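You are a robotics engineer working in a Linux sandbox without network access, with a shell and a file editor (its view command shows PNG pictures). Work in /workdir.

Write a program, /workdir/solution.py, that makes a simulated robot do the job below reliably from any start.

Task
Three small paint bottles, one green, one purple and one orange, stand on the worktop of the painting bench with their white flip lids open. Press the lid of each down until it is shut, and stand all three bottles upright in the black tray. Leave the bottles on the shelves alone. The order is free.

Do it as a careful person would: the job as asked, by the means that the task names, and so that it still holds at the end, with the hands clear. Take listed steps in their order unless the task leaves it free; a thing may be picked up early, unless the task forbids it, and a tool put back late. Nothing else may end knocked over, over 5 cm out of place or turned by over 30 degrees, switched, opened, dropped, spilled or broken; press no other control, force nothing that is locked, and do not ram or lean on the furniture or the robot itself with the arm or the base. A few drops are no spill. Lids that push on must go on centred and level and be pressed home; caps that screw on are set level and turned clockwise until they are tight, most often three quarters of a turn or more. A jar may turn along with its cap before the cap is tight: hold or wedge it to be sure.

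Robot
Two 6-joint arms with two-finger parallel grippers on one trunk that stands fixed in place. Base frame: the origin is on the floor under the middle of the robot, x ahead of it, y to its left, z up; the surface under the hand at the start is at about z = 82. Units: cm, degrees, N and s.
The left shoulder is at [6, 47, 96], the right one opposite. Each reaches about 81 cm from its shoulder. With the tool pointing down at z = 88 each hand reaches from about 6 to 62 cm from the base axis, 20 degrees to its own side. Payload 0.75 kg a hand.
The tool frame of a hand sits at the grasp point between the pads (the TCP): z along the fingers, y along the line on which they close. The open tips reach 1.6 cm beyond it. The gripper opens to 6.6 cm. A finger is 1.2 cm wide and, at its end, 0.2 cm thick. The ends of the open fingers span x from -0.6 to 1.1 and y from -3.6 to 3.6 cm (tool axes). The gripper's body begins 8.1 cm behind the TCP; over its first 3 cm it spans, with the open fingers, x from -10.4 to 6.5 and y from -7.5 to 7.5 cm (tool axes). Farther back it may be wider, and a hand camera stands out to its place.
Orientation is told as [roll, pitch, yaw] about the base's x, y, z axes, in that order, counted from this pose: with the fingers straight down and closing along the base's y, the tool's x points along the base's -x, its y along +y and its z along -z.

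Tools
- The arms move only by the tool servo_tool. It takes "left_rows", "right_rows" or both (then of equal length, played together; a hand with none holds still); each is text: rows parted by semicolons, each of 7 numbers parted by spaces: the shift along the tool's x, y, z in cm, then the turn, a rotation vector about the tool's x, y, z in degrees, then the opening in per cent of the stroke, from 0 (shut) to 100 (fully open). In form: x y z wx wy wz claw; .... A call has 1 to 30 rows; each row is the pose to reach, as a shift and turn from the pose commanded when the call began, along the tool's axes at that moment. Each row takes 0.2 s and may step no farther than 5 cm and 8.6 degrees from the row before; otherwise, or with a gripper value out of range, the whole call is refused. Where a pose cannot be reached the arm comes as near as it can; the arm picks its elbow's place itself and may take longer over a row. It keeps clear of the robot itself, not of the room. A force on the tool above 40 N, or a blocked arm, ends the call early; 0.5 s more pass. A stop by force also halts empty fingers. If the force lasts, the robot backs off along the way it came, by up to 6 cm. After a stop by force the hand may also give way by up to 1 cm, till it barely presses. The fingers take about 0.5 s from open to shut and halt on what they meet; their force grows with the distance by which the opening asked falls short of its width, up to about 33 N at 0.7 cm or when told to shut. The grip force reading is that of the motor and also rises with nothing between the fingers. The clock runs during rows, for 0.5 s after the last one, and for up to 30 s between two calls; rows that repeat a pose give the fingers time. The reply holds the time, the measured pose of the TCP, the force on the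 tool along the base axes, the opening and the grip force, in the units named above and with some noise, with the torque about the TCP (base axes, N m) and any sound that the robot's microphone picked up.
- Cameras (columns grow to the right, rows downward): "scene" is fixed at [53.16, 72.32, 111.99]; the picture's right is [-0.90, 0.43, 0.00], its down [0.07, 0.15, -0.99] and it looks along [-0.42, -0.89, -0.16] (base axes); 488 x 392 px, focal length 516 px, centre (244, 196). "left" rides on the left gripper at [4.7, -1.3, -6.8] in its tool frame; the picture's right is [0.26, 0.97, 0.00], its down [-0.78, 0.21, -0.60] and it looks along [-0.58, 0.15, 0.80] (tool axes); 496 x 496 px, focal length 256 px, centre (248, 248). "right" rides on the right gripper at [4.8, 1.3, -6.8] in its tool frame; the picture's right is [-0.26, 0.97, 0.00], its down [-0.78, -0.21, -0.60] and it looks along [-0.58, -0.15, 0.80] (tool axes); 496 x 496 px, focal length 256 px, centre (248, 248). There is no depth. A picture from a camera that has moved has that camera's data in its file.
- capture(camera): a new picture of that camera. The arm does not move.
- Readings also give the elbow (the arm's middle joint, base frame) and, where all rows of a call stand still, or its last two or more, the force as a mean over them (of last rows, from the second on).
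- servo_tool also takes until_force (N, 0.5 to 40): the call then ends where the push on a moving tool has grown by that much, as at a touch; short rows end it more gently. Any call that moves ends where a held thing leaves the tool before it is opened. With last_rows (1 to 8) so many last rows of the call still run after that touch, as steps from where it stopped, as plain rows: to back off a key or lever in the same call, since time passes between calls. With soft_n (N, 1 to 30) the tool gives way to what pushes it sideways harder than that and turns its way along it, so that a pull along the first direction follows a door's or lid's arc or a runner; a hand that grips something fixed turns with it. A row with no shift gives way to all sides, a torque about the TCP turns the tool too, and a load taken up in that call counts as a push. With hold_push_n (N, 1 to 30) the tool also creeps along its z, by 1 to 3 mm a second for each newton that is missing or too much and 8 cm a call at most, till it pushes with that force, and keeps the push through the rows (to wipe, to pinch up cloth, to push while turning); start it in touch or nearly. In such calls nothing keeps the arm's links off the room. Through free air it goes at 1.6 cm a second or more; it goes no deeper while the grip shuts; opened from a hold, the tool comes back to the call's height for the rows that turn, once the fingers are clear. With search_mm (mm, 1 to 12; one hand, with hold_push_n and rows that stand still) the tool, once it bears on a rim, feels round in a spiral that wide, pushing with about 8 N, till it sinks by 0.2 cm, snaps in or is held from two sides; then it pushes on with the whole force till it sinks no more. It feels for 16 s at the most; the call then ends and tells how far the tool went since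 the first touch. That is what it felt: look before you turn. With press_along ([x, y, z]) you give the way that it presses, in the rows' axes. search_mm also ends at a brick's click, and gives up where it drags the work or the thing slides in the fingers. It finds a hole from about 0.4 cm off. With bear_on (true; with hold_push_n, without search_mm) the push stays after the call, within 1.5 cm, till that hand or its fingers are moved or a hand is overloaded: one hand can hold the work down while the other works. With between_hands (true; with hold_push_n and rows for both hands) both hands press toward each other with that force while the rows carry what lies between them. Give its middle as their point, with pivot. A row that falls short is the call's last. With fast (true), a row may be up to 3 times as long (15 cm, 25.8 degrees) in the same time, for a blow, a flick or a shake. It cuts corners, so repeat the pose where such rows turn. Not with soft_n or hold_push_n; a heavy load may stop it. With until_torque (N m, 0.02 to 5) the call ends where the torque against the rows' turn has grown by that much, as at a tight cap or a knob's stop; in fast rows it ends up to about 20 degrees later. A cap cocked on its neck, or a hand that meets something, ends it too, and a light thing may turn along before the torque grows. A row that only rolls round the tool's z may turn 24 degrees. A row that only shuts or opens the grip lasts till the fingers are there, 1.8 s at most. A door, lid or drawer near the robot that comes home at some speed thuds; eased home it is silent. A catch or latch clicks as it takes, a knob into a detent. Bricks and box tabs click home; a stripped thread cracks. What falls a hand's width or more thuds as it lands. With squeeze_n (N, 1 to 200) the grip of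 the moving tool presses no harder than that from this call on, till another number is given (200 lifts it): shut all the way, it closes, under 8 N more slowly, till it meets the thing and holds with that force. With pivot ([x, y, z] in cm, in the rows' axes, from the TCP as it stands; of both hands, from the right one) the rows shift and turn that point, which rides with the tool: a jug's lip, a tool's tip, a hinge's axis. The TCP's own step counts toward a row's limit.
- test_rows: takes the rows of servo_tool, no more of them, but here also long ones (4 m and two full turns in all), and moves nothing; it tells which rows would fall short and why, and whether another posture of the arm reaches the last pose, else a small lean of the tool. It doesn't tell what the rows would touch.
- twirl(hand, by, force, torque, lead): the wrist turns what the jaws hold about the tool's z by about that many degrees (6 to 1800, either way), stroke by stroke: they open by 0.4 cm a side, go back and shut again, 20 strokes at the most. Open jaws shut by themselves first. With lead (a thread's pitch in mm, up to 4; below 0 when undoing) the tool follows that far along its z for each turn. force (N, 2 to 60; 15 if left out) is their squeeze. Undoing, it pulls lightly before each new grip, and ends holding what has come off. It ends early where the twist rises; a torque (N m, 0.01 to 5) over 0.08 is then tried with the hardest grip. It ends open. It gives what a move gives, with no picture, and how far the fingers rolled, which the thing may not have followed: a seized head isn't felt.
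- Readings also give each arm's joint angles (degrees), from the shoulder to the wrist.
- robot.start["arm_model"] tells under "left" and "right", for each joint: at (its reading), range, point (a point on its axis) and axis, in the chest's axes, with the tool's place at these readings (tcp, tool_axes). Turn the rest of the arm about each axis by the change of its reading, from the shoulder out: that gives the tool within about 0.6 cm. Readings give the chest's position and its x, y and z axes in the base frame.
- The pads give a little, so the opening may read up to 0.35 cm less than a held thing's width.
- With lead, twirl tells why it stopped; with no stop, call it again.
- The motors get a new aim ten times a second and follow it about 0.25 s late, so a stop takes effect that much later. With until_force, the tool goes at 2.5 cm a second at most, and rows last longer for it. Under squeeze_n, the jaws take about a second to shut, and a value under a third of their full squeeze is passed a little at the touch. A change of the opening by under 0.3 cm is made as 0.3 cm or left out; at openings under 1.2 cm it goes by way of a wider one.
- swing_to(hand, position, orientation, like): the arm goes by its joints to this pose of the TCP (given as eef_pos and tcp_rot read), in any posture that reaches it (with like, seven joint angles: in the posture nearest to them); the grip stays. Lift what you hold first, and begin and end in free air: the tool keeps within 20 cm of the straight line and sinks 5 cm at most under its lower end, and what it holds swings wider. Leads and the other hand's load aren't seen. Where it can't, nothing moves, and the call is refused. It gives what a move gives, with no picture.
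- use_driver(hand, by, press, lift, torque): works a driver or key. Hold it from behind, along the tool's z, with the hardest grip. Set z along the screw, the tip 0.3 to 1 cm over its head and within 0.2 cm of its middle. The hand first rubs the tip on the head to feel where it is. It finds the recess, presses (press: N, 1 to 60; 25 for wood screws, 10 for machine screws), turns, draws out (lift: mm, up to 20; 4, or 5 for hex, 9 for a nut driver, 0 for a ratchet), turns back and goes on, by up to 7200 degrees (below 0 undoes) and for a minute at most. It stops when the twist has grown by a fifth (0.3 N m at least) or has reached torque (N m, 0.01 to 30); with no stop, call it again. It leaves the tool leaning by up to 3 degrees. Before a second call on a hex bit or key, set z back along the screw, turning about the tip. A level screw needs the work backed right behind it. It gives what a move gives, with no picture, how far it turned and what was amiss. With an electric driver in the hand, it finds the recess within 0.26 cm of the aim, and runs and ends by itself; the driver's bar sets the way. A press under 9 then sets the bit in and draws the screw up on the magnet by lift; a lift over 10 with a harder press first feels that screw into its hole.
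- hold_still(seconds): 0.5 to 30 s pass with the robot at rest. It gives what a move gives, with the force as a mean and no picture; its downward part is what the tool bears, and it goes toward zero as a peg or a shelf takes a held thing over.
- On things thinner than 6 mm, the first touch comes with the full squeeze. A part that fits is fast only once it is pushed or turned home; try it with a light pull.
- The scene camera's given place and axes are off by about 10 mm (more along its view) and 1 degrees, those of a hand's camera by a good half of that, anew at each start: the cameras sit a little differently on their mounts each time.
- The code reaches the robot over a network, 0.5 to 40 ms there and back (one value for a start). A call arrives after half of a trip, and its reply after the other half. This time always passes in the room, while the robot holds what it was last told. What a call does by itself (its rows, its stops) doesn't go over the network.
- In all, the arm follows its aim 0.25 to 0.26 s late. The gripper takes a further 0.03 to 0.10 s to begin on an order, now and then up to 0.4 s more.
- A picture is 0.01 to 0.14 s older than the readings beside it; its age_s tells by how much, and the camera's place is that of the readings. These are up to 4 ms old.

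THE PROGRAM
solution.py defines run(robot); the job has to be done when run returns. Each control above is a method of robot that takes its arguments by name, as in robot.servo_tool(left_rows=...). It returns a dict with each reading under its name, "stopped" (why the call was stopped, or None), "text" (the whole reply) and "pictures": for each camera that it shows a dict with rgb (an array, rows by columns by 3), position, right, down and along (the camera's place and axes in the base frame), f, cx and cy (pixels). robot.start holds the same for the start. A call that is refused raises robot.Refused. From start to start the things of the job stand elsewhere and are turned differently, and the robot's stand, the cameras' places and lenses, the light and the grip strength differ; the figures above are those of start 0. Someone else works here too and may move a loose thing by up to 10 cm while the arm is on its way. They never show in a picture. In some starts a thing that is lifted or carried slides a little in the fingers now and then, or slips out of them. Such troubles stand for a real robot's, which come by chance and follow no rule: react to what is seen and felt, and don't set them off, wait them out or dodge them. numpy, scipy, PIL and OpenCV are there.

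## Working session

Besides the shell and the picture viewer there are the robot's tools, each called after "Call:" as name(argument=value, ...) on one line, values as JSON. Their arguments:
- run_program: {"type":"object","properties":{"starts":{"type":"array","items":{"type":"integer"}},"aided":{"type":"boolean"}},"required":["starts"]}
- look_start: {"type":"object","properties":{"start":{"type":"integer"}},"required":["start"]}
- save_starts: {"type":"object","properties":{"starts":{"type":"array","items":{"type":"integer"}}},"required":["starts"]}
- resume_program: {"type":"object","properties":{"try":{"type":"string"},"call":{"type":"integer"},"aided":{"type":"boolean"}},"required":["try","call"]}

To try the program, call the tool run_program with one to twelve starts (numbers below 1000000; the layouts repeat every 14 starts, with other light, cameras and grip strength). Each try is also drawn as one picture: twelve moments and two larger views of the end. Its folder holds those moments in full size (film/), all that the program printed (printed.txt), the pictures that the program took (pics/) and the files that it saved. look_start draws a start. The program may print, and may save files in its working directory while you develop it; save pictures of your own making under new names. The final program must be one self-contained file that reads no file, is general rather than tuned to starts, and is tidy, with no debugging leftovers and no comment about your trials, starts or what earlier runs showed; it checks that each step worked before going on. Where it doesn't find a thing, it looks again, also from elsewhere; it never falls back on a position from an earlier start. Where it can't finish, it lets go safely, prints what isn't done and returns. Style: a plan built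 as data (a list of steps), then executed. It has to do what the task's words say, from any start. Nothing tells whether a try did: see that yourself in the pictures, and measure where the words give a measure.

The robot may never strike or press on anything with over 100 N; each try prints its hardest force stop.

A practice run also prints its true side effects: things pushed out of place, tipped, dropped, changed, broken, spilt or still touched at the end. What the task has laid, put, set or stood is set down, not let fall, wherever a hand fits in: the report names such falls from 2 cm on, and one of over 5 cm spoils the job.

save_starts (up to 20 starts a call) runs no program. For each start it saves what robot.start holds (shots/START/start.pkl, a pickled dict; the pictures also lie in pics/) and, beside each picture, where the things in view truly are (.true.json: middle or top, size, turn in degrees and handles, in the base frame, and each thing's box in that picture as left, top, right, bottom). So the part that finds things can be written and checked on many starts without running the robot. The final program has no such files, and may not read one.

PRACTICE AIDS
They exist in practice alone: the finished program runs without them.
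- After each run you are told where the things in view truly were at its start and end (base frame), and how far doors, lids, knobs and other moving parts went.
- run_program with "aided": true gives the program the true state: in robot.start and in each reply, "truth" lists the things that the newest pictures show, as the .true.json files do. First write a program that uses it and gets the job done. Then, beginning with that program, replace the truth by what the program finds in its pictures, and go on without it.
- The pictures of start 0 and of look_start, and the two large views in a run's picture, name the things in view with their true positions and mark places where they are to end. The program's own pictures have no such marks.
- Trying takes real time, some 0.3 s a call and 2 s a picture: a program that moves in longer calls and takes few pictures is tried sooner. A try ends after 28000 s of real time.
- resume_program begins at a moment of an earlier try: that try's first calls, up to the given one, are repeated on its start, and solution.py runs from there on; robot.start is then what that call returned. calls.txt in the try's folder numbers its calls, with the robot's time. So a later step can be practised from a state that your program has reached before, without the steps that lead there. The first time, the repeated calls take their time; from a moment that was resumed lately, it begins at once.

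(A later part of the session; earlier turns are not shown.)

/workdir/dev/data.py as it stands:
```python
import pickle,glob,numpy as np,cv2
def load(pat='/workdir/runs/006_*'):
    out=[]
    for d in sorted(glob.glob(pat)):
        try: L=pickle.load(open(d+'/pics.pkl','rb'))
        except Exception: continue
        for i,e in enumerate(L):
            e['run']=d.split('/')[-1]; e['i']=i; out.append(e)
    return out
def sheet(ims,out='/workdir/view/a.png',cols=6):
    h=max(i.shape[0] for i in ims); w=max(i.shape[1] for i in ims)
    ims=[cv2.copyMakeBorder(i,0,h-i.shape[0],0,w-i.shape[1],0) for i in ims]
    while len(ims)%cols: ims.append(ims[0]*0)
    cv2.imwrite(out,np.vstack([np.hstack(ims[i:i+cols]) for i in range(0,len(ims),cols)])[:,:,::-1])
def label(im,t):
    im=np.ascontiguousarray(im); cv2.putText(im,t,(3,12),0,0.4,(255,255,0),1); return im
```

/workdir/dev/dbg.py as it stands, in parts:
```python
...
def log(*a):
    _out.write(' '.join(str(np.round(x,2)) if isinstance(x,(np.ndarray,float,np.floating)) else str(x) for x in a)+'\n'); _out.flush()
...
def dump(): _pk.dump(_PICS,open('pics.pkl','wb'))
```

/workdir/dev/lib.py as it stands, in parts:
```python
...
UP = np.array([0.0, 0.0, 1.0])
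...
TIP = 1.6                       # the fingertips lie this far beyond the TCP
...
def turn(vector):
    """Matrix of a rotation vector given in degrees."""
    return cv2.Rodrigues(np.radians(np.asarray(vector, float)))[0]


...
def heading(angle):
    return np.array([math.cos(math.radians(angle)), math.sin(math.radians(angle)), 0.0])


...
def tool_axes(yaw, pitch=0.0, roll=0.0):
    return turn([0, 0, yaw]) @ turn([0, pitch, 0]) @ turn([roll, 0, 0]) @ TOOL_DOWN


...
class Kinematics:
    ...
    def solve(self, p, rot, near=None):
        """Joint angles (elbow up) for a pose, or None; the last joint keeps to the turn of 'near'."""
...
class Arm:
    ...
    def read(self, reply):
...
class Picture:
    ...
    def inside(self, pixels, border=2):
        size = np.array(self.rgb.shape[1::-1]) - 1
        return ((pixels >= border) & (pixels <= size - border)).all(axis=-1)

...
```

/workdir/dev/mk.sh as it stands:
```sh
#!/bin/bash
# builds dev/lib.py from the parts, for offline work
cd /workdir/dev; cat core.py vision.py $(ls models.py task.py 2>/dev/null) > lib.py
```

View /workdir/view/a.png

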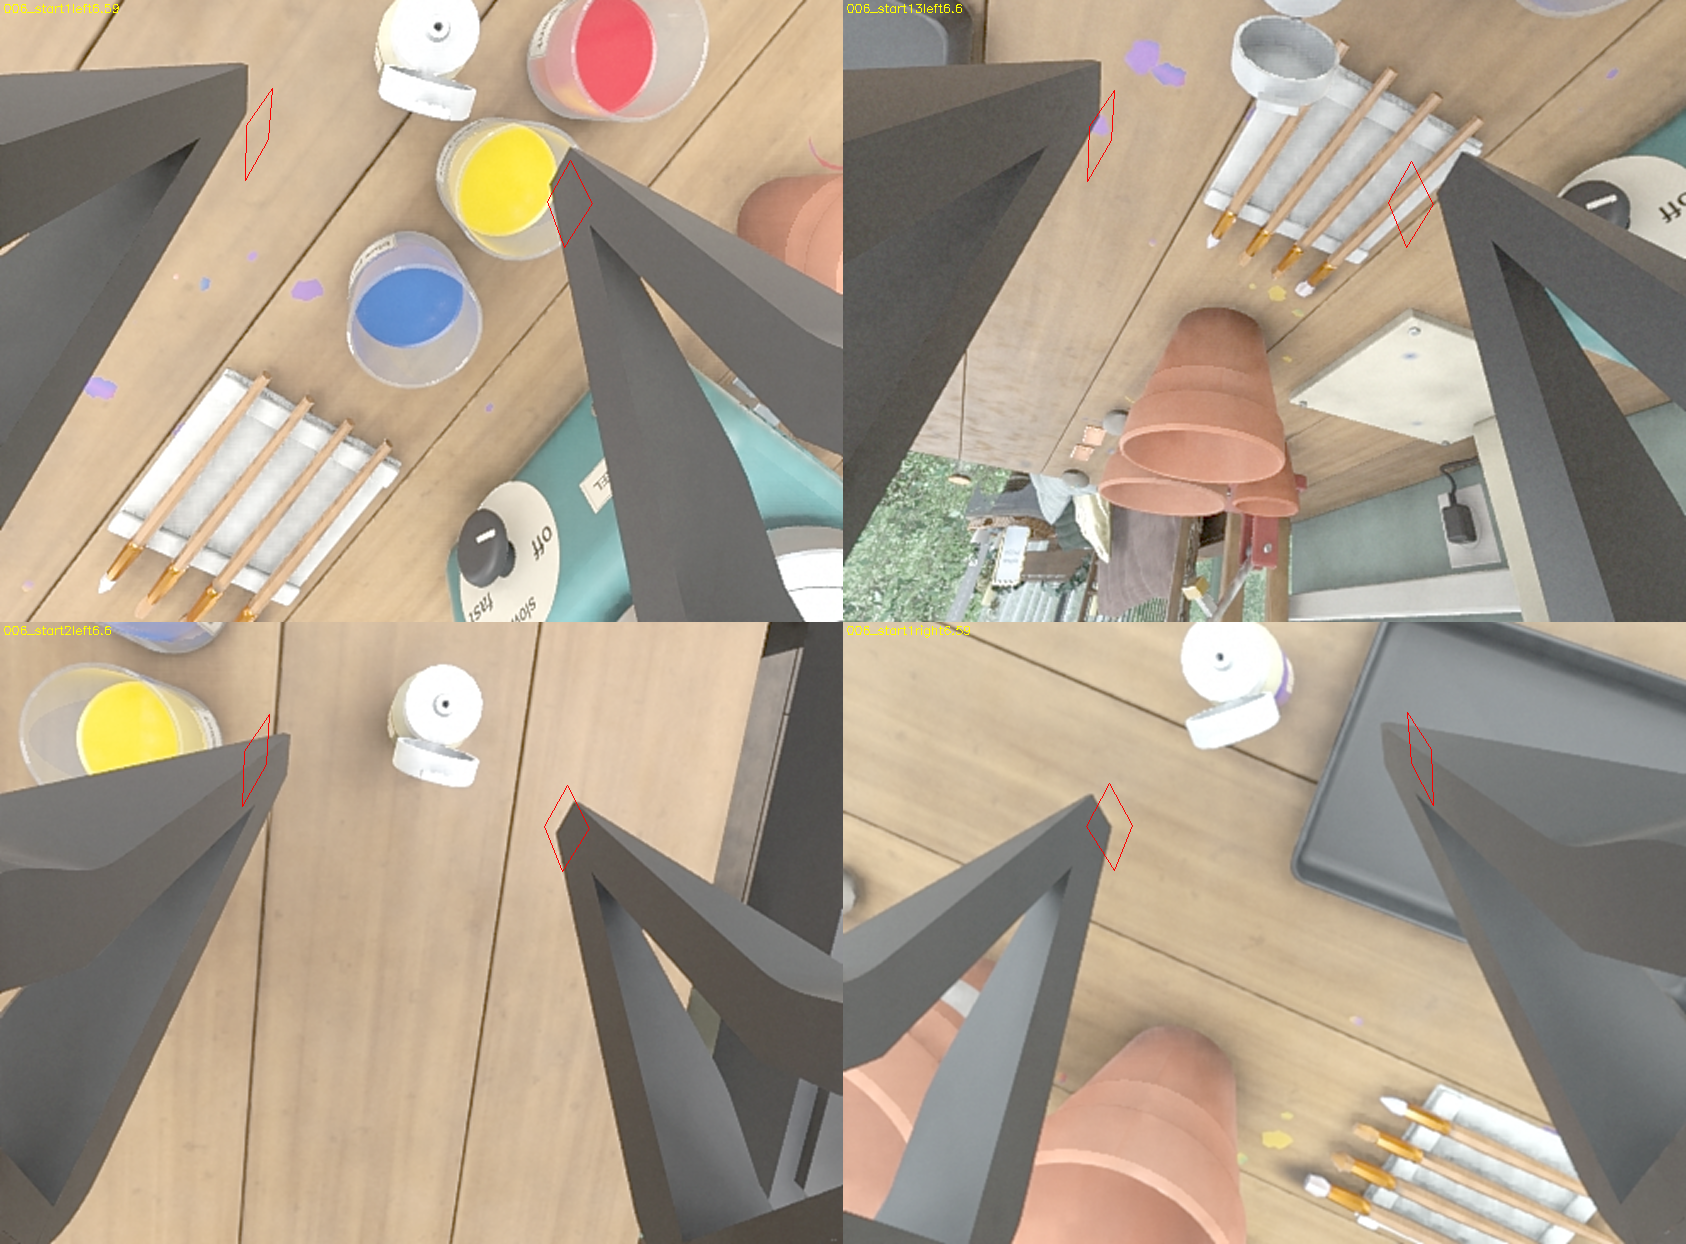

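```bash
cd /workdir/dev; cat > t3.py <<'E'
from data import *
from lib import *
D=load()
ims=[];out={}
for run in sorted({e['run'] for e in D}):
  for side in ('left','right'):
    L=[e for e in D if e['run']==run and e['side']==side]
    A=np.array([cv2.GaussianBlur(e['pic']['rgb'].astype(np.float32),(0,0),0.7) for e in L])
    m=A[:3,:,:,0].max(0)
    e=L[0]; pic=e['pic']
    print(run,side,round(pic['f'],1),pic['cx'],pic['cy'],np.round(e['rot'].T@(pic['position']-e['p']),2),np.round(e['rot'].T@pic['along'],3),pic['rgb'].shape)
    ims.append(label(cv2.resize(np.dstack([np.uint8(m)]*3),(330,330)),run+side))
sheet(ims,cols=6)
E
python3 t3.py
```

```text
006_start1 left 255.6 248.0 248.0 [ 4.74 -1.28 -6.81] [-0.577  0.152  0.803] (496, 496, 3)
006_start1 right 255.6 248.0 248.0 [ 4.79  1.42 -6.75] [-0.578 -0.153  0.802] (496, 496, 3)
006_start13 left 255.6 248.0 248.0 [ 4.77 -1.26 -6.81] [-0.576  0.153  0.803] (496, 496, 3)
006_start13 right 255.6 248.0 248.0 [ 4.62  1.3  -6.74] [-0.577 -0.153  0.803] (496, 496, 3)
006_start2 left 255.6 248.0 248.0 [ 4.76 -1.29 -6.8 ] [-0.576  0.154  0.803] (496, 496, 3)
006_start2 right 255.6 248.0 248.0 [ 4.82  1.35 -6.74] [-0.576 -0.153  0.803] (496, 496, 3)
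006_start4 left 255.6 248.0 248.0 [ 4.73 -1.31 -6.8 ] [-0.575  0.154  0.804] (496, 496, 3)
006_start4 right 255.6 248.0 248.0 [ 4.9   1.25 -6.76] [-0.577 -0.152  0.803] (496, 496, 3)
006_start6 left 255.6 248.0 248.0 [ 4.76 -1.27 -6.82] [-0.577  0.151  0.803] (496, 496, 3)
006_start6 right 255.6 248.0 248.0 [ 4.24  1.24 -6.14] [-0.578 -0.154  0.802] (496, 496, 3)
006_start9 left 255.6 248.0 248.0 [ 4.73 -1.26 -6.78] [-0.576  0.152  0.803] (496, 496, 3)
006_start9 right 255.6 248.0 248.0 [ 4.93  1.28 -6.78] [-0.577 -0.154  0.802] (496, 496, 3)
```

View /workdir/view/a.png

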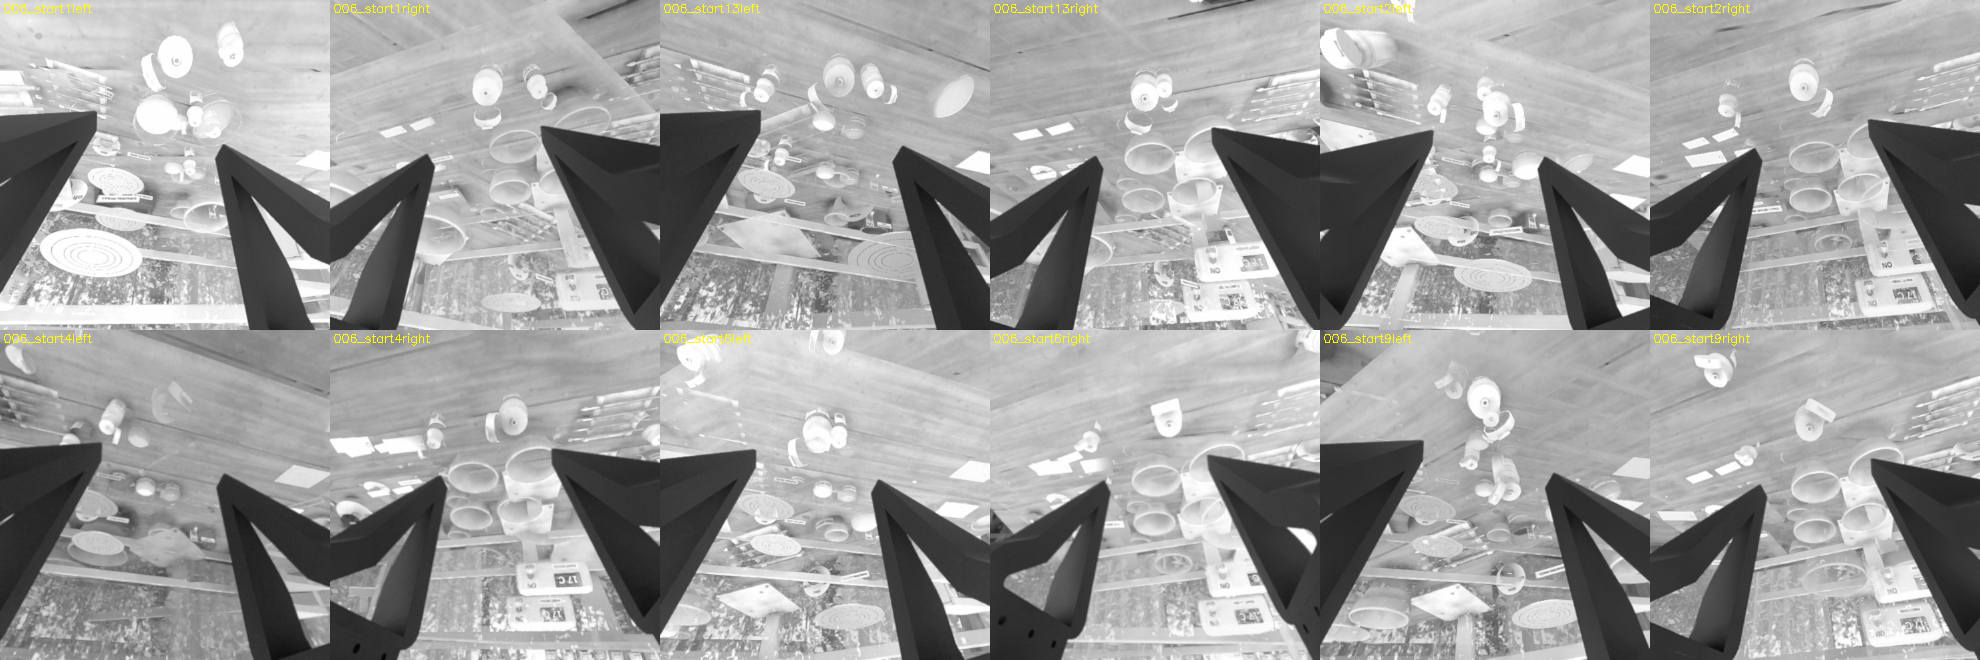

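```bash
cd /workdir/dev; cat > t4.py <<'E'
from data import *
from lib import *
import pickle
D=load()
# finger silhouettes -> contour points near the tips
obs=[]
for run in sorted({e['run'] for e in D}):
  for side in ('left','right'):
    L=[e for e in D if e['run']==run and e['side']==side]
    A=np.array([cv2.GaussianBlur(e['pic']['rgb'].astype(np.float32),(0,0),0.7) for e in L])
    m=np.sort(A[:,:,:,0],0)[-2]
    st=pickle.load(open('/workdir/shots/%s/start.pkl'%run.split('start')[1],'rb'))
    pic=st['pictures'][side]; r=st[side+'_tcp_rot']; R=tool_axes(r[2],r[1],r[0])
    cp=R.T@(pic['position']-np.array(st[side+'_eef_pos'])); cR=np.array([pic['right'],pic['down'],pic['along']])@R
    big=cv2.resize(m,None,fx=4,fy=4,interpolation=cv2.INTER_CUBIC)
    dk=np.median(m[m<80]); br=np.median(m[150:300][m[150:300]>100])
    mask=np.uint8(big<(dk+br)/2)
    cs=sorted(cv2.findContours(mask,cv2.RETR_EXTERNAL,cv2.CHAIN_APPROX_NONE)[0],key=lambda c:-len(c))[:2]
    F=[]
    for c in sorted(cs,key=lambda c:c[:,0,0].mean()):
        c=(c[:,0,:]+0.5)/4-0.5
        tip=c[np.argmin(np.linalg.norm(c-[248,100],axis=1))]
        h=cv2.convexHull(np.float32(c))
        d=np.array([cv2.pointPolygonTest(h,(float(a),float(b)),True) for a,b in c])
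        keep=(np.linalg.norm(c-tip,axis=1)<130)&(c[:,0]>3)&(c[:,0]<492)
        F.append(c[keep][::12])
    obs.append((run,side,cp,cR,F,m))
    print(run,side,np.round(cp,2),[len(f) for f in F])
pickle.dump(obs,open('/tmp/fobs.pkl','wb'))
E
python3 t4.py; cat > t5.py <<'E'
from data import *
from lib import *
import pickle,sys
obs=pickle.load(open('/tmp/fobs.pkl','rb'))
def finger(s,sh,w=6.6):
    xa,xb,xc,yc,x0,x1,th,yi=sh
    return np.array([[x0,w/2,1.6],[x1,w/2,1.6],[x0,w/2+th,1.6],[x1,w/2+th,1.6],[xa,w/2+yi,-4],[xb,w/2+yi,-4],[xc,w/2+yc,-4],[xb,w/2+yc,-4]])*[1,s,1]
def sdf(V,pts):
    h=cv2.convexHull(np.float32(V),returnPoints=False)[:,0]; a=V[h]; b=np.roll(a,-1,0); d=b-a; n=np.c_[d[:,1],-d[:,0]]/np.linalg.norm(d,axis=1)[:,None]
    if (n@V.mean(0)-(n*a).sum(1)).max()>0: n=-n
    return (pts@n.T-(n*a).sum(1)).max(1)
def proj(P,o,c):
    v=(P-o[2]-c[:3])@(turn(c[3:6])@o[3]).T; return v[:,:2]/v[:,2:]*255.6*(1+c[6])+247.5
sh0=np.array([1.8,-0.6,1.8,1.5,-0.6,0.6,0.2,0])
for sf in (1e-4,0.03):
  def res(x):
    sh=x[:8]; r=[(sh-sh0)/[2,2,2,2,.05,.05,.05,.01]]
    for k,o in enumerate(obs):
        c=x[8+7*k:15+7*k]; r.append(c/[.5,.5,.5,.6,.6,.6,sf])
        for s,F in zip((-1,1),o[4]): r.append(sdf(proj(finger(s,sh),o,c),F)/1.0)
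    return np.concatenate(r)
  x=np.r_[sh0,np.zeros(7*len(obs))]
  s=least_squares(res,x,loss='soft_l1',x_scale=np.r_[np.ones(8),np.tile([1,1,1,5,5,5,.1],len(obs))],diff_step=None,max_nfev=60)
  x=s.x; print('cost',s.cost,len(s.fun),np.round(x[:8],2))
  for k,o in enumerate(obs): print(o[0],o[1],np.round(x[8+7*k:15+7*k],3))
ims=[]
for k,o in enumerate(obs):
    im=np.dstack([np.uint8(o[5])]*3).copy()
    for s in (-1,1): cv2.polylines(im,[np.int32(cv2.convexHull(np.float32(proj(finger(s,x[:8]),o,x[8+7*k:15+7*k])))*16)],True,(255,0,0),1,cv2.LINE_AA,4)
    ims.append(im[140:])
sheet(ims,cols=4)
E
time python3 t5.py
```

```text
006_start1 left [ 4.75 -1.3  -6.82] [83, 105]
006_start1 right [ 4.8   1.45 -6.76] [109, 84]
006_start13 left [ 4.8  -1.23 -6.8 ] [84, 102]
006_start13 right [ 4.64  1.3  -6.73] [101, 87]
006_start2 left [ 4.76 -1.3  -6.79] [83, 105]
006_start2 right [ 4.82  1.35 -6.75] [115, 84]
006_start4 left [ 4.72 -1.3  -6.78] [84, 108]
006_start4 right [ 4.92  1.23 -6.75] [109, 83]
006_start6 left [ 4.76 -1.24 -6.79] [83, 100]
006_start6 right [ 4.25  1.23 -6.16] [81, 83]
006_start9 left [ 4.73 -1.32 -6.78] [84, 107]
006_start9 right [ 4.91  1.26 -6.71] [81, 83]
cost 10633.393241006557 2320 [ 1.8   0.82  1.89  2.02 -0.91  0.57 -0.   -0.62]
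006_start1 left [-6.600e-01 -1.000e-03  5.350e-01  7.170e-01 -2.544e+00  2.690e-01
  0.000e+00]
006_start1 right [-0.112  0.07   0.03  -0.886 -1.633 -0.352 -0.   ]
006_start13 left [-0.483 -0.02  -0.409  1.617 -1.812 -2.017 -0.   ]
006_start13 right [ 0.155  0.013  0.137 -0.747 -0.06  -0.461  0.   ]
006_start2 left [ 0.266 -0.091  0.016 -0.526  0.734 -0.172 -0.   ]
006_start2 right [-0.062 -0.024 -0.534  0.202 -0.004  0.025 -0.   ]
006_start4 left [-0.566 -0.071  0.278  0.503 -1.807  0.04   0.   ]
006_start4 right [ 0.07  -0.053 -0.929  1.092  0.47   0.792 -0.   ]
006_start6 left [-0.26   0.064  0.381  0.403 -2.161  0.145  0.   ]
006_start6 right [ 1.097 -0.05  -1.488  0.45  -0.715 -0.46  -0.   ]
006_start9 left [-0.915 -0.127  0.722  0.359 -1.261 -0.309  0.   ]
006_start9 right [ 0.462 -0.251 -0.561  0.463 -1.564 -0.088  0.   ]
cost 11256.733222287578 2320 [ 1.8  -0.06  1.87  2.17 -0.66  0.6   0.   -0.26]
006_start1 left [-0.51   0.022  0.229  0.239 -2.19   0.315  0.033]
006_start1 right [-0.135  0.223  0.187 -0.186 -1.033 -0.526 -0.026]
006_start13 left [-0.968 -0.258  0.763 -0.843 -0.819  0.027  0.082]
006_start13 right [ 0.218  0.058  0.145 -0.292 -0.073 -0.596 -0.011]
006_start2 left [ 0.275 -0.22   0.118  0.109  0.28   0.035 -0.022]
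006_start2 right [-0.177  0.107 -0.17   0.473  0.197 -0.435 -0.014]
006_start4 left [-0.475 -0.084  0.148  0.458 -1.696  0.09   0.011]
006_start4 right [-0.195  0.13  -0.296  1.219  0.928  0.224 -0.024]
006_start6 left [-0.096  0.085  0.067 -0.012 -1.808  0.157  0.032]
006_start6 right [ 1.129 -0.177 -1.631  0.978 -1.051  0.179 -0.055]
006_start9 left [-0.764 -0.139  0.389 -0.184 -1.11  -0.261  0.038]
006_start9 right [ 0.647 -0.334 -0.958  0.187 -1.993  0.249  0.012]
real	0m29.799s
user	0m41.259s
sys	0m0.192s
```

View /workdir/view/a.png

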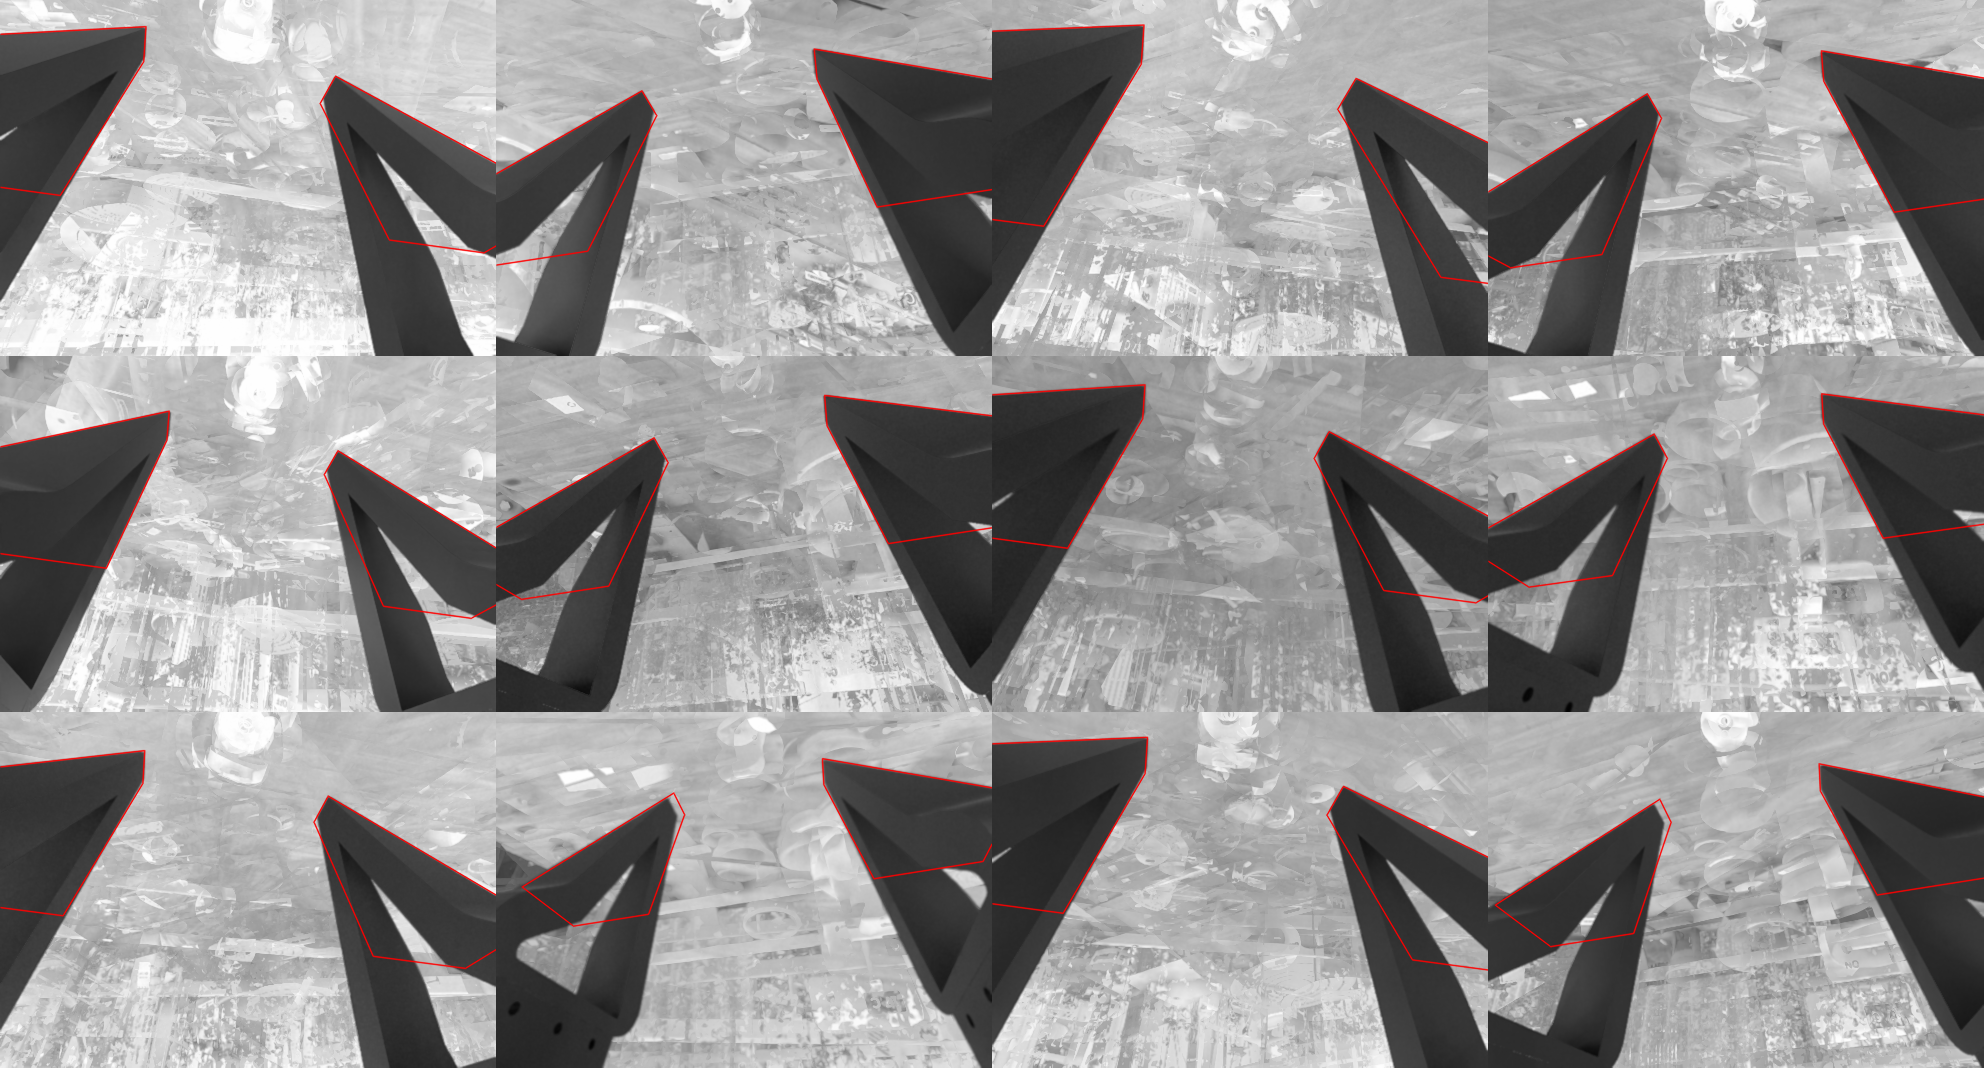

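```bash
cd /workdir/dev; python3 - <<'E'
s=open('t4.py').read()
s=s.replace("""        keep=(np.linalg.norm(c-tip,axis=1)<130)&(c[:,0]>3)&(c[:,0]<492)
""","""        keep=(np.linalg.norm(c-tip,axis=1)<150)&(c[:,0]>3)&(c[:,0]<492)
        h=cv2.convexHull(np.float32(c[keep])); keep&=np.array([abs(cv2.pointPolygonTest(h,(float(a),float(b)),True))<3 for a,b in c])
""")
open('t4.py','w').write(s)
s=open('t5.py').read()
s=s.replace("sh0=np.array([1.8,-0.6,1.8,1.5,-0.6,0.6,0.2,0])","np.set_printoptions(suppress=True,linewidth=150)\nsh0=np.array([1.8,-1.8,1.8,1.5,-0.6,0.6,0.2,0])").replace("[2,2,2,2,.05,.05,.05,.01]","[2,2,2,2,.02,.02,.05,.01]").replace("loss='soft_l1',","loss='soft_l1',f_scale=2,")
open('t5.py','w').write(s)
E
python3 t4.py >/dev/null; python3 t5.py
```

```text
cost 1946.1670922082546 2296 [ 1.8  -1.64  2.19  1.24 -0.4   0.57  0.    0.18]
006_start1 left [-0.451  0.38   0.374  1.019 -0.174  0.795  0.   ]
006_start1 right [ 0.003  0.235 -0.25  -0.543 -1.289 -1.384  0.   ]
006_start13 left [-1.038  0.043  1.271  0.715  0.972  0.567  0.   ]
006_start13 right [ 0.29  -0.029 -0.136 -0.582 -0.684 -1.253  0.   ]
006_start2 left [ 0.365 -0.201 -0.338 -0.546  0.631  0.797  0.   ]
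006_start2 right [-0.036  0.016 -0.489  0.375 -0.425 -0.967  0.   ]
006_start4 left [-0.34   0.241  0.106  1.     0.258  0.656  0.   ]
006_start4 right [-0.013 -0.069 -0.631  0.985 -0.376 -0.428 -0.   ]
006_start6 left [-0.115  0.372  0.195  0.387 -0.312  0.478  0.   ]
006_start6 right [ 0.974  0.261 -1.675 -0.281  0.712 -1.034 -0.   ]
006_start9 left [-0.706  0.163  0.621  0.928  0.743  0.369  0.   ]
006_start9 right [ 0.267 -0.002 -0.536 -0.407 -0.45  -0.829 -0.   ]
cost 1715.8659562744701 2296 [ 1.8  -1.48  2.31  0.86 -0.41  0.56  0.    0.09]
006_start1 left [-0.33   0.384  0.117  0.604  0.005  1.046  0.038]
006_start1 right [-0.068  0.193 -0.175 -0.611 -1.435 -1.753 -0.01 ]
006_start13 left [-0.797  0.053  0.749 -0.091  1.28   0.875  0.078]
006_start13 right [ 0.228 -0.082 -0.075 -0.676 -0.905 -1.495 -0.009]
006_start2 left [ 0.253 -0.155 -0.23  -0.684  0.752  1.139 -0.016]
006_start2 right [-0.093 -0.035 -0.386  0.439 -0.611 -1.217 -0.012]
006_start4 left [-0.262  0.25  -0.047  0.776  0.402  0.911  0.024]
006_start4 right [-0.104 -0.122 -0.45   1.164 -0.548 -0.629 -0.021]
006_start6 left [-0.06   0.394  0.032  0.029 -0.103  0.694  0.022]
006_start6 right [ 0.609  0.027 -0.956  0.433  0.051 -0.611 -0.091]
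006_start9 left [-0.562  0.149  0.319  0.496  0.793  0.625  0.045]
006_start9 right [ 0.123 -0.082 -0.316 -0.353 -0.72  -1.047 -0.029]
```

View /workdir/view/a.png

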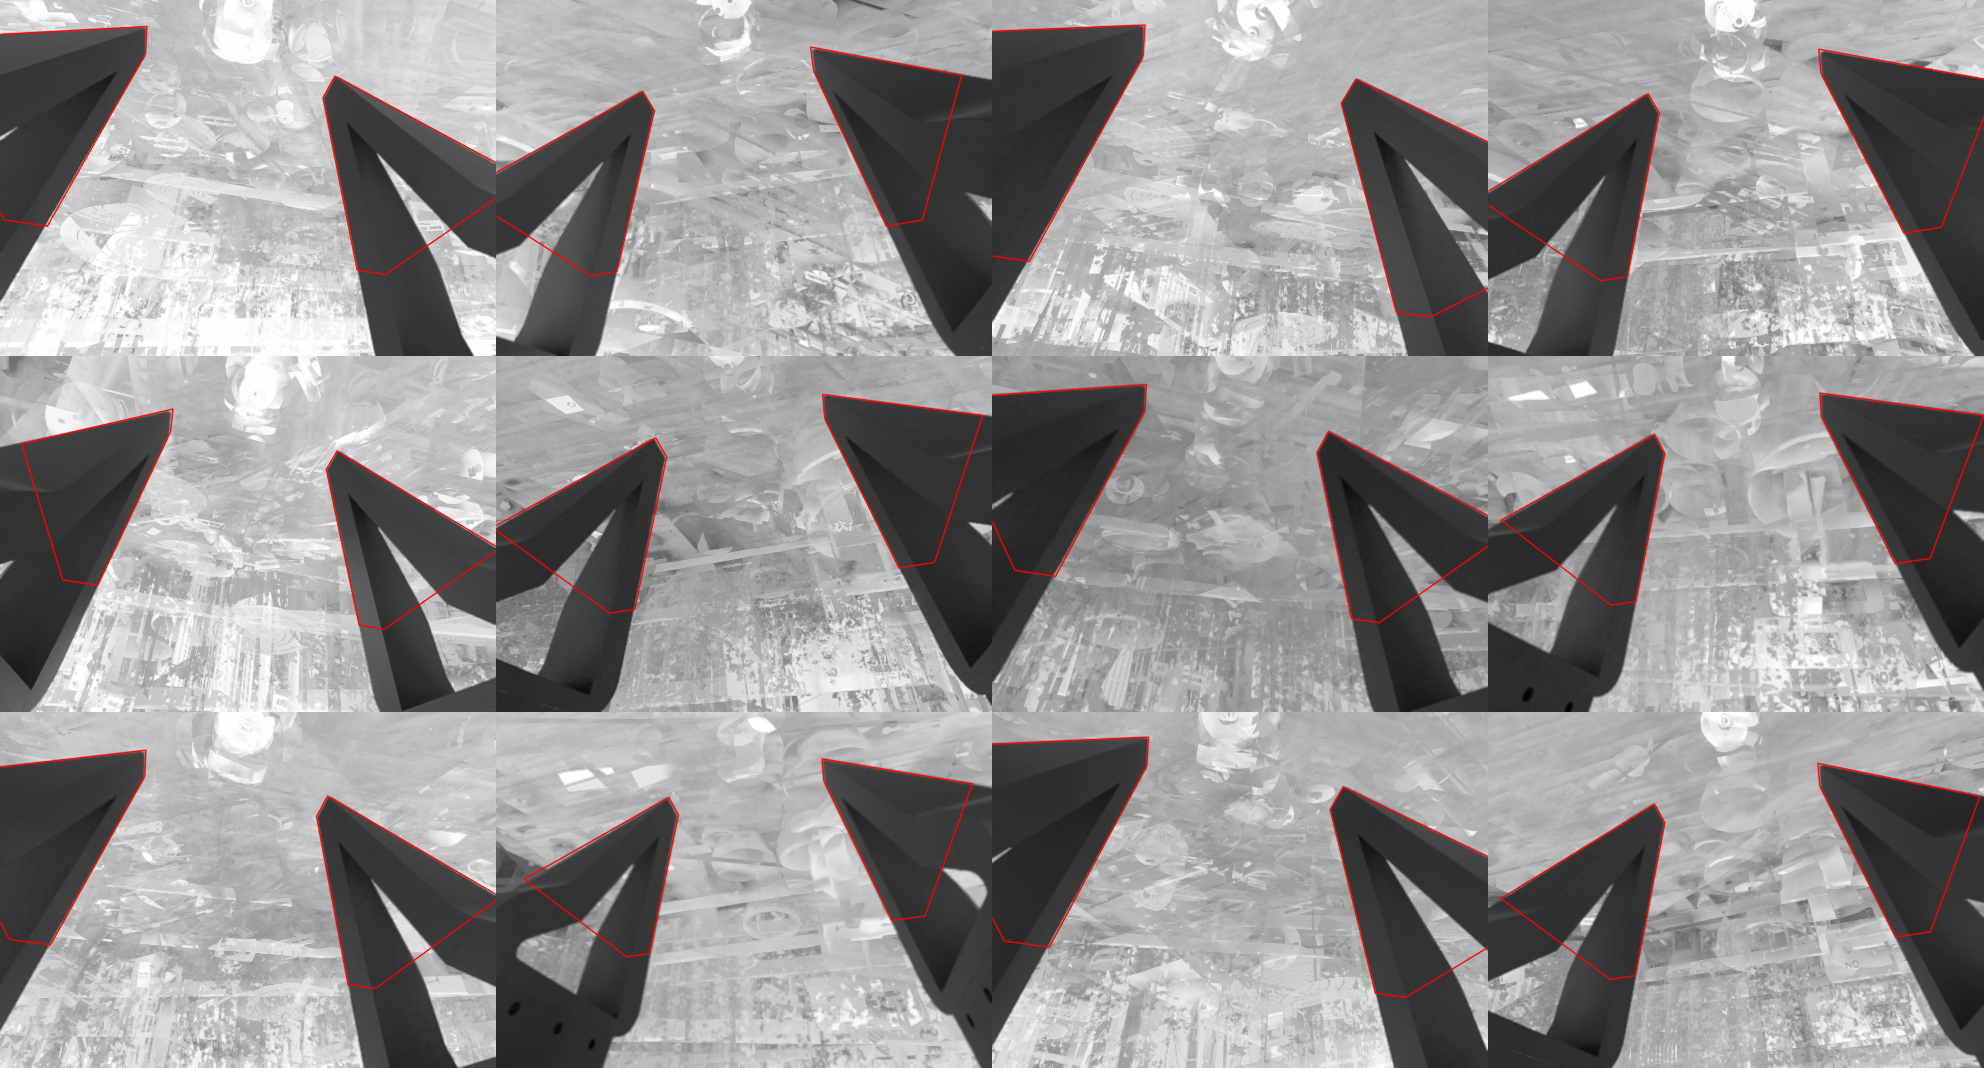

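```bash
cd /workdir/dev; cat > vision.py <<'E'


# ---------------------------------------------------------------- pictures

TABLE = 82.0
WOOD = np.array([170.0, 128.0, 88.0])               # pictures are balanced so that the worktop reads this
COLOURS = ("green", "orange", "purple")


def ramp(value, zero, one):
    return np.clip((value - zero) / (one - zero), 0.0, 1.0)


def grid(*ranges):
    """All combinations of the given values, one to a row."""
    return np.stack(np.meshgrid(*ranges, indexing="ij"), axis=-1).reshape(-1, len(ranges))


def sample(image, pixels):
    """The image's values at a table (rows by columns by 2) of pixels; zero outside it."""
    table = np.ascontiguousarray(np.clip(pixels, -10, 10000), np.float32)
    return np.concatenate([cv2.remap(image, table[k:k + 30000], None, cv2.INTER_LINEAR)
                           for k in range(0, len(table), 30000)])


class Hull:
    """The outline of a convex thing in a picture."""

    def __init__(self, pixels):
        self.first = cv2.convexHull(np.float32(pixels), returnPoints=False)[:, 0]
        self.second = np.roll(self.first, -1)
        along = pixels[self.second] - pixels[self.first]
        self.lengths = np.maximum(np.linalg.norm(along, axis=1), 1e-6)
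        self.normals = along[:, ::-1] * [1, -1] / self.lengths[:, None]
        self.offsets = (self.normals * pixels[self.first]).sum(axis=1)

    def distance(self, pixels):
        """Pixels to the outline, below zero inside it."""
        return (pixels @ self.normals.T - self.offsets).max(axis=-1)

    def spread(self, spacing):
        """Points along the outline: the corners they lie between, their share of the way, their normals."""
        ends = np.cumsum(self.lengths)
        way = np.arange(0.0, ends[-1], max(spacing, ends[-1] / 300))
        side = np.searchsorted(ends, way, side="right")
        return self.first[side], self.second[side], 1 - (ends[side] - way) / self.lengths[side], self.normals[side]


class Picture:
    """A camera picture, with a map for each kind of surface that matters here."""

    def __init__(self, shot, correction=np.zeros(6)):
        axes = Rotation.from_matrix(np.array([shot["right"], shot["down"], shot["along"]])).as_matrix()
        self.position = np.array(shot["position"]) + correction[:3] @ axes
        self.axes = turn(correction[3:]) @ axes
        self.focal, self.centre = shot["f"], np.array([shot["cx"], shot["cy"]]) - 0.5
        self.rgb = cv2.GaussianBlur(np.asarray(shot["rgb"], np.float32), (0, 0), 0.7)
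        self.clear = np.ones(self.rgb.shape[:2], np.float32)
        balanced = self.rgb * np.float32(WOOD / self.worktop_colour())
        self.tone = np.log(balanced + 25)
        red, green, blue = np.log(balanced + 6).transpose(2, 0, 1)
        light, warm, yellow = balanced[:, :, 1] / np.float32(WOOD[1]), red - green, green - blue
        neutral = ramp(np.abs(warm - 0.01), 0.2, 0.12) * ramp(yellow, -0.3, -0.18) * ramp(light, 0.65, 0.95)
        clipped = ramp(self.rgb.min(axis=2), 225, 245)
        self.white = np.maximum(neutral * ramp(yellow, 0.22, 0.12), clipped)
        self.dark = ramp(light, 1.05, 0.85) * ramp(np.abs(warm + 0.02), 0.22, 0.14) * ramp(np.abs(yellow + 0.03), 0.28, 0.2)
        self.wood = ramp(np.abs(warm - 0.29), 0.17, 0.11) * ramp(np.abs(yellow - 0.37), 0.22, 0.14) * ramp(light, 0.3, 0.45)
        self.paint = {"green": ramp(warm, 0.12, 0.02) * ramp(yellow, 0.25, 0.42) * ramp(light, 1.3, 1.05),
                      "orange": ramp(warm, 0.42, 0.6) * ramp(yellow, 0.42, 0.65),
                      "purple": ramp(warm, -0.1, 0.05) * ramp(yellow, -0.25, -0.6)}
        self.pale = np.maximum(neutral * ramp(yellow, 0.45, 0.35), clipped)

    def worktop_colour(self):
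        bench = grid(np.arange(24.0, 56.0, 0.5), np.arange(-70.0, 70.0, 0.5), [TABLE])
        seen = sample(self.rgb, self.project(bench)[None])[0]
        for colours in (seen, self.rgb[::4, ::4].reshape(-1, 3)):
            red, green, blue = np.log(colours + 6).T
            brown = (np.abs(red - green - 0.28) < 0.18) & (np.abs(green - blue - 0.4) < 0.24) & (colours[:, 0] > 60)
            if brown.sum() > 200:
                return np.median(colours[brown], axis=0)
        return WOOD

    def project(self, points):
        v = (points - self.position) @ self.axes.T
        return v[..., :2] / np.maximum(v[..., 2:], 0.5) * self.focal + self.centre

    def hide(self, points, border):
        """Leave out what a convex thing covers."""
        corners = np.int32(cv2.convexHull(np.float32(self.project(points))))
        cv2.fillConvexPoly(self.clear, corners, 0.0)
        cv2.polylines(self.clear, [corners], True, 0.0, 2 * border + 1)


def fit_outline(picture, shape, sigma, inside, reaches, start=None, outside=None):
    """Fit the numbers of a shape (a list of convex parts) to the edges in a picture.

    'inside' has a map for each part. Returns the numbers and, for each part, how many points
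    of its outline were in view and how many of them lay on an edge.
    """
    x = np.zeros(len(sigma)) if start is None else np.array(start, float)
    for reach in reaches:
        parts = shape(x)
        hulls = [Hull(picture.project(part)) for part in parts]
        depths = [np.linalg.norm(part.mean(axis=0) - picture.position) for part in parts]
        bases = np.cumsum([0] + [len(part) for part in parts])
        corners = picture.project(np.vstack(parts))
        steps = np.arange(-reach - 2, reach + 2.1, 0.5)
        found = []
        for k, hull in enumerate(hulls):
            first, second, share, normals = hull.spread(2.5)
            first, second = first + bases[k], second + bases[k]
            points = corners[first] + share[:, None] * (corners[second] - corners[first])
            lines = points[:, None] + steps[:, None] * normals[:, None]
            clear = sample(picture.clear, lines)
            seen, inner = clear[:, len(steps) // 2] > 0.99, np.zeros(len(points), bool)
            for j, other in enumerate(hulls):
                if j != k:
                    covered = other.distance(points) < 0.5
                    seen &= ~(covered & (depths[j] < depths[k]))
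                    inner |= covered
            tone, own = sample(picture.tone, lines), sample(inside[k], lines)
            beyond = 1 - 0.6 * own if outside is None else sample(outside, lines)
            contrast = np.linalg.norm(tone[:, 6:-2] - tone[:, 2:-6], axis=2)
            strength = contrast / (contrast + 0.25) * own[:, :-8] * beyond[:, 8:] * clear[:, 8:] * clear[:, :-8]
            best = (strength * np.exp(-0.5 * (steps[4:-4] / reach) ** 2)).argmax(axis=1)
            near = np.clip(best[:, None] + np.arange(-3, 4), 0, len(steps) - 9)
            peak = np.take_along_axis(contrast, near, axis=1) ** 4 + 1e-12
            shift = (peak * steps[4:-4][near]).sum(axis=1) / peak.sum(axis=1)
            weight = ramp(strength[np.arange(len(best)), best], 0.05, 0.3) * np.where(inner, 0.4, 1.0)
            found.append([v[seen] for v in (first, second, share, normals, shift, weight, ~inner, np.full(len(best), k))])
        first, second, share, normals, shift, weight, outer, owner = map(np.concatenate, zip(*found))
        slopes = []
        for nudge in np.eye(len(x)) * 0.01:
            moved = (picture.project(np.vstack(shape(x + nudge))) - corners) / 0.01
            slopes.append(((moved[first] + share[:, None] * (moved[second] - moved[first])) * normals).sum(axis=1))
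        slopes, change = np.array(slopes).T, np.zeros(len(x))
        for scale in np.geomspace(reach, max(0.8, reach / 4), 5):
            trust = 0.3 * weight / (1 + ((shift - slopes @ change) / scale) ** 2) ** 2 / max(1.0, reach / 3) ** 2
            change = np.linalg.solve(slopes.T * trust @ slopes + np.diag(1 / np.square(sigma)),
                                     slopes.T @ (trust * shift) - x / np.square(sigma))
        x = x + change
    hits = weight * ramp(np.abs(shift - slopes @ change), 2.0, 1.0)
    return x, np.array([[(outer & (owner == k)).sum(), hits[outer & (owner == k)].sum()] for k in range(len(parts))])
E
cat > models.py <<'E'


# ---------------------------------------------------------------- the things in the pictures

BOTTLE_HEIGHT, BODY_RADIUS, CAP_RADIUS = 9.1, 1.6, 1.3
CAP_TOP = TABLE + BOTTLE_HEIGHT
LID_OPEN = 100.0
HINGE = np.array([CAP_RADIUS, 0.0, 0.0])


def rings(*radii_and_heights, count=24):
    circle = np.array([heading(360.0 * k / count) for k in range(count)])
    return np.vstack([radius * circle + height * UP for radius, height in radii_and_heights])


def finger_parts(p, rot, width, back=5.6):
    """The two fingers from their tips to some way back, as wedges."""
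    tip = np.array([[0.5, 0, TIP], [-0.5, 0, TIP], [0.5, 0.1, TIP], [-0.5, 0.1, TIP]])
    slant = np.array([[0.29, 0.0, -1], [-0.21, 0.03, -1], [0.29, 0.2, -1], [-0.21, 0.2, -1]])
    wedge = np.vstack([tip, tip + back * slant]) + [0, width / 2, 0]
    return [p + wedge * [1, side, 1] @ rot.T for side in (-1, 1)]


class Bottle:
    """A bottle's pose: the middle of its cap's top, its axes (x to the hinge, z up the bottle), its lid's angle."""

    CAP = rings((CAP_RADIUS, 0.0), (CAP_RADIUS, -1.35))
    BODY = rings((1.2, -1.4), (1.5, -1.9), (BODY_RADIUS, -2.4), (BODY_RADIUS, -BOTTLE_HEIGHT))
    LID = rings((CAP_RADIUS, 0.0), (CAP_RADIUS, 0.8))

    def __init__(self, colour, top, axes, lid):
        self.colour, self.top, self.axes, self.lid = colour, np.array(top, float), axes, lid

    def point(self, local):
        return self.top + np.asarray(local) @ self.axes.T

    def on_lid(self, local, lid=None):
        """Where a point of the lid, given as it lies when shut, is at an angle."""
        return self.point(HINGE + (np.asarray(local) - HINGE) @ turn([0, self.lid if lid is None else lid, 0]).T)

    def parts(self):
        return [self.point(self.CAP), self.point(self.BODY), self.on_lid(self.LID)]

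    def changed(self, x):
        """This bottle shifted by x[:3], turned about its own axes by x[3:6], its lid opened by x[6]."""
        return Bottle(self.colour, self.top + x[:3], self.axes @ turn(x[3:6]), self.lid + x[6])
E
./mk.sh; cat > t6.py <<'E'
from data import *
from lib import *
import pickle,time
np.set_printoptions(suppress=True,linewidth=150,precision=2)
D=load()
def calibrate(shots,p,rot,width):
    pic=Picture(shots[0]); 
    pic.tone=np.max([Picture(s).tone for s in shots],axis=0)
    red=pic.tone[:,:,0]; dark=ramp(red,np.log(125),np.log(100)).astype(np.float32)
    local=[(f-pic.position)@pic.axes.T for f in finger_parts(p,rot,width)]
    def shape(x): return [pic.position+(f-x[:3])@turn(x[3:]).T@pic.axes for f in local]
    tips=pic.project(np.array([f[0] for f in finger_parts(p,rot,width)]))
    yy,xx=np.mgrid[:496,:496]
    pic.clear=np.float32(np.minimum(*[np.hypot(xx-t[0],yy-t[1]) for t in tips])<120)
    best=None
    for z in (-1.5,0,1.5):
        x,sup=fit_outline(pic,shape,[.4,.4,1.0,.5,.5,.5],[dark,dark],(40,25,12,6,3,3),start=[0,0,z,0,0,0])
        if best is None or sup[:,1].sum()>best[1][:,1].sum(): best=x,sup
    return best
C={}
for run in sorted({e['run'] for e in D}):
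  for side in ('left','right'):
    L=[e for e in D if e['run']==run and e['side']==side]; t=time.time()
    x,sup=calibrate([e['pic'] for e in L[:2]],L[0]['p'],L[0]['rot'],L[0]['width']); C[run,side]=x
    print(run,side,x,sup.ravel(),round(time.time()-t,2))
pickle.dump(C,open('/tmp/calib.pkl','wb'))
E
python3 t6.py
```

```text
006_start1 left [0.29 0.26 0.74 0.7  0.24 0.72] [ 85.    84.78 104.   104.  ] 0.35
006_start1 right [ 0.35  0.14 -0.11 -0.85 -0.7  -1.1 ] [ 93.    90.68 104.   102.21] 0.28
006_start13 left [-0.29  0.09  1.73  0.47  0.5   0.31] [63.   63.   70.   64.68] 0.29
006_start13 right [-0.07 -0.14 -0.15 -0.61 -0.5  -1.07] [94.   93.75 95.   92.54] 0.27
006_start2 left [-0.17 -0.1  -0.38 -0.61  0.46  0.74] [98.  94.4 92.  92. ] 0.26
006_start2 right [ 0.05  0.36 -0.23  0.12 -0.5  -1.03] [102.   102.   105.   104.99] 0.27
006_start4 left [0.18 0.31 0.46 0.7  0.46 0.5 ] [ 99.    98.99 103.   102.75] 0.28
006_start4 right [-0.09  0.46 -0.39  0.48 -0.48 -0.24] [106.   106.   103.   102.45] 0.26
006_start6 left [0.4  0.08 0.45 0.19 0.14 0.32] [ 88.  87. 102. 102.] 0.28
006_start6 right [-0.14  0.29 -1.91 -0.72 -0.03 -0.85] [103.   101.97 100.   100.  ] 0.27
006_start9 left [-0.12  0.26  1.01  0.78  0.61  0.25] [85.   84.74 96.   96.  ] 0.29
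006_start9 right [-0.07  0.12 -0.4  -0.5  -0.51 -0.63] [98.   98.   99.   96.28] 0.27
```

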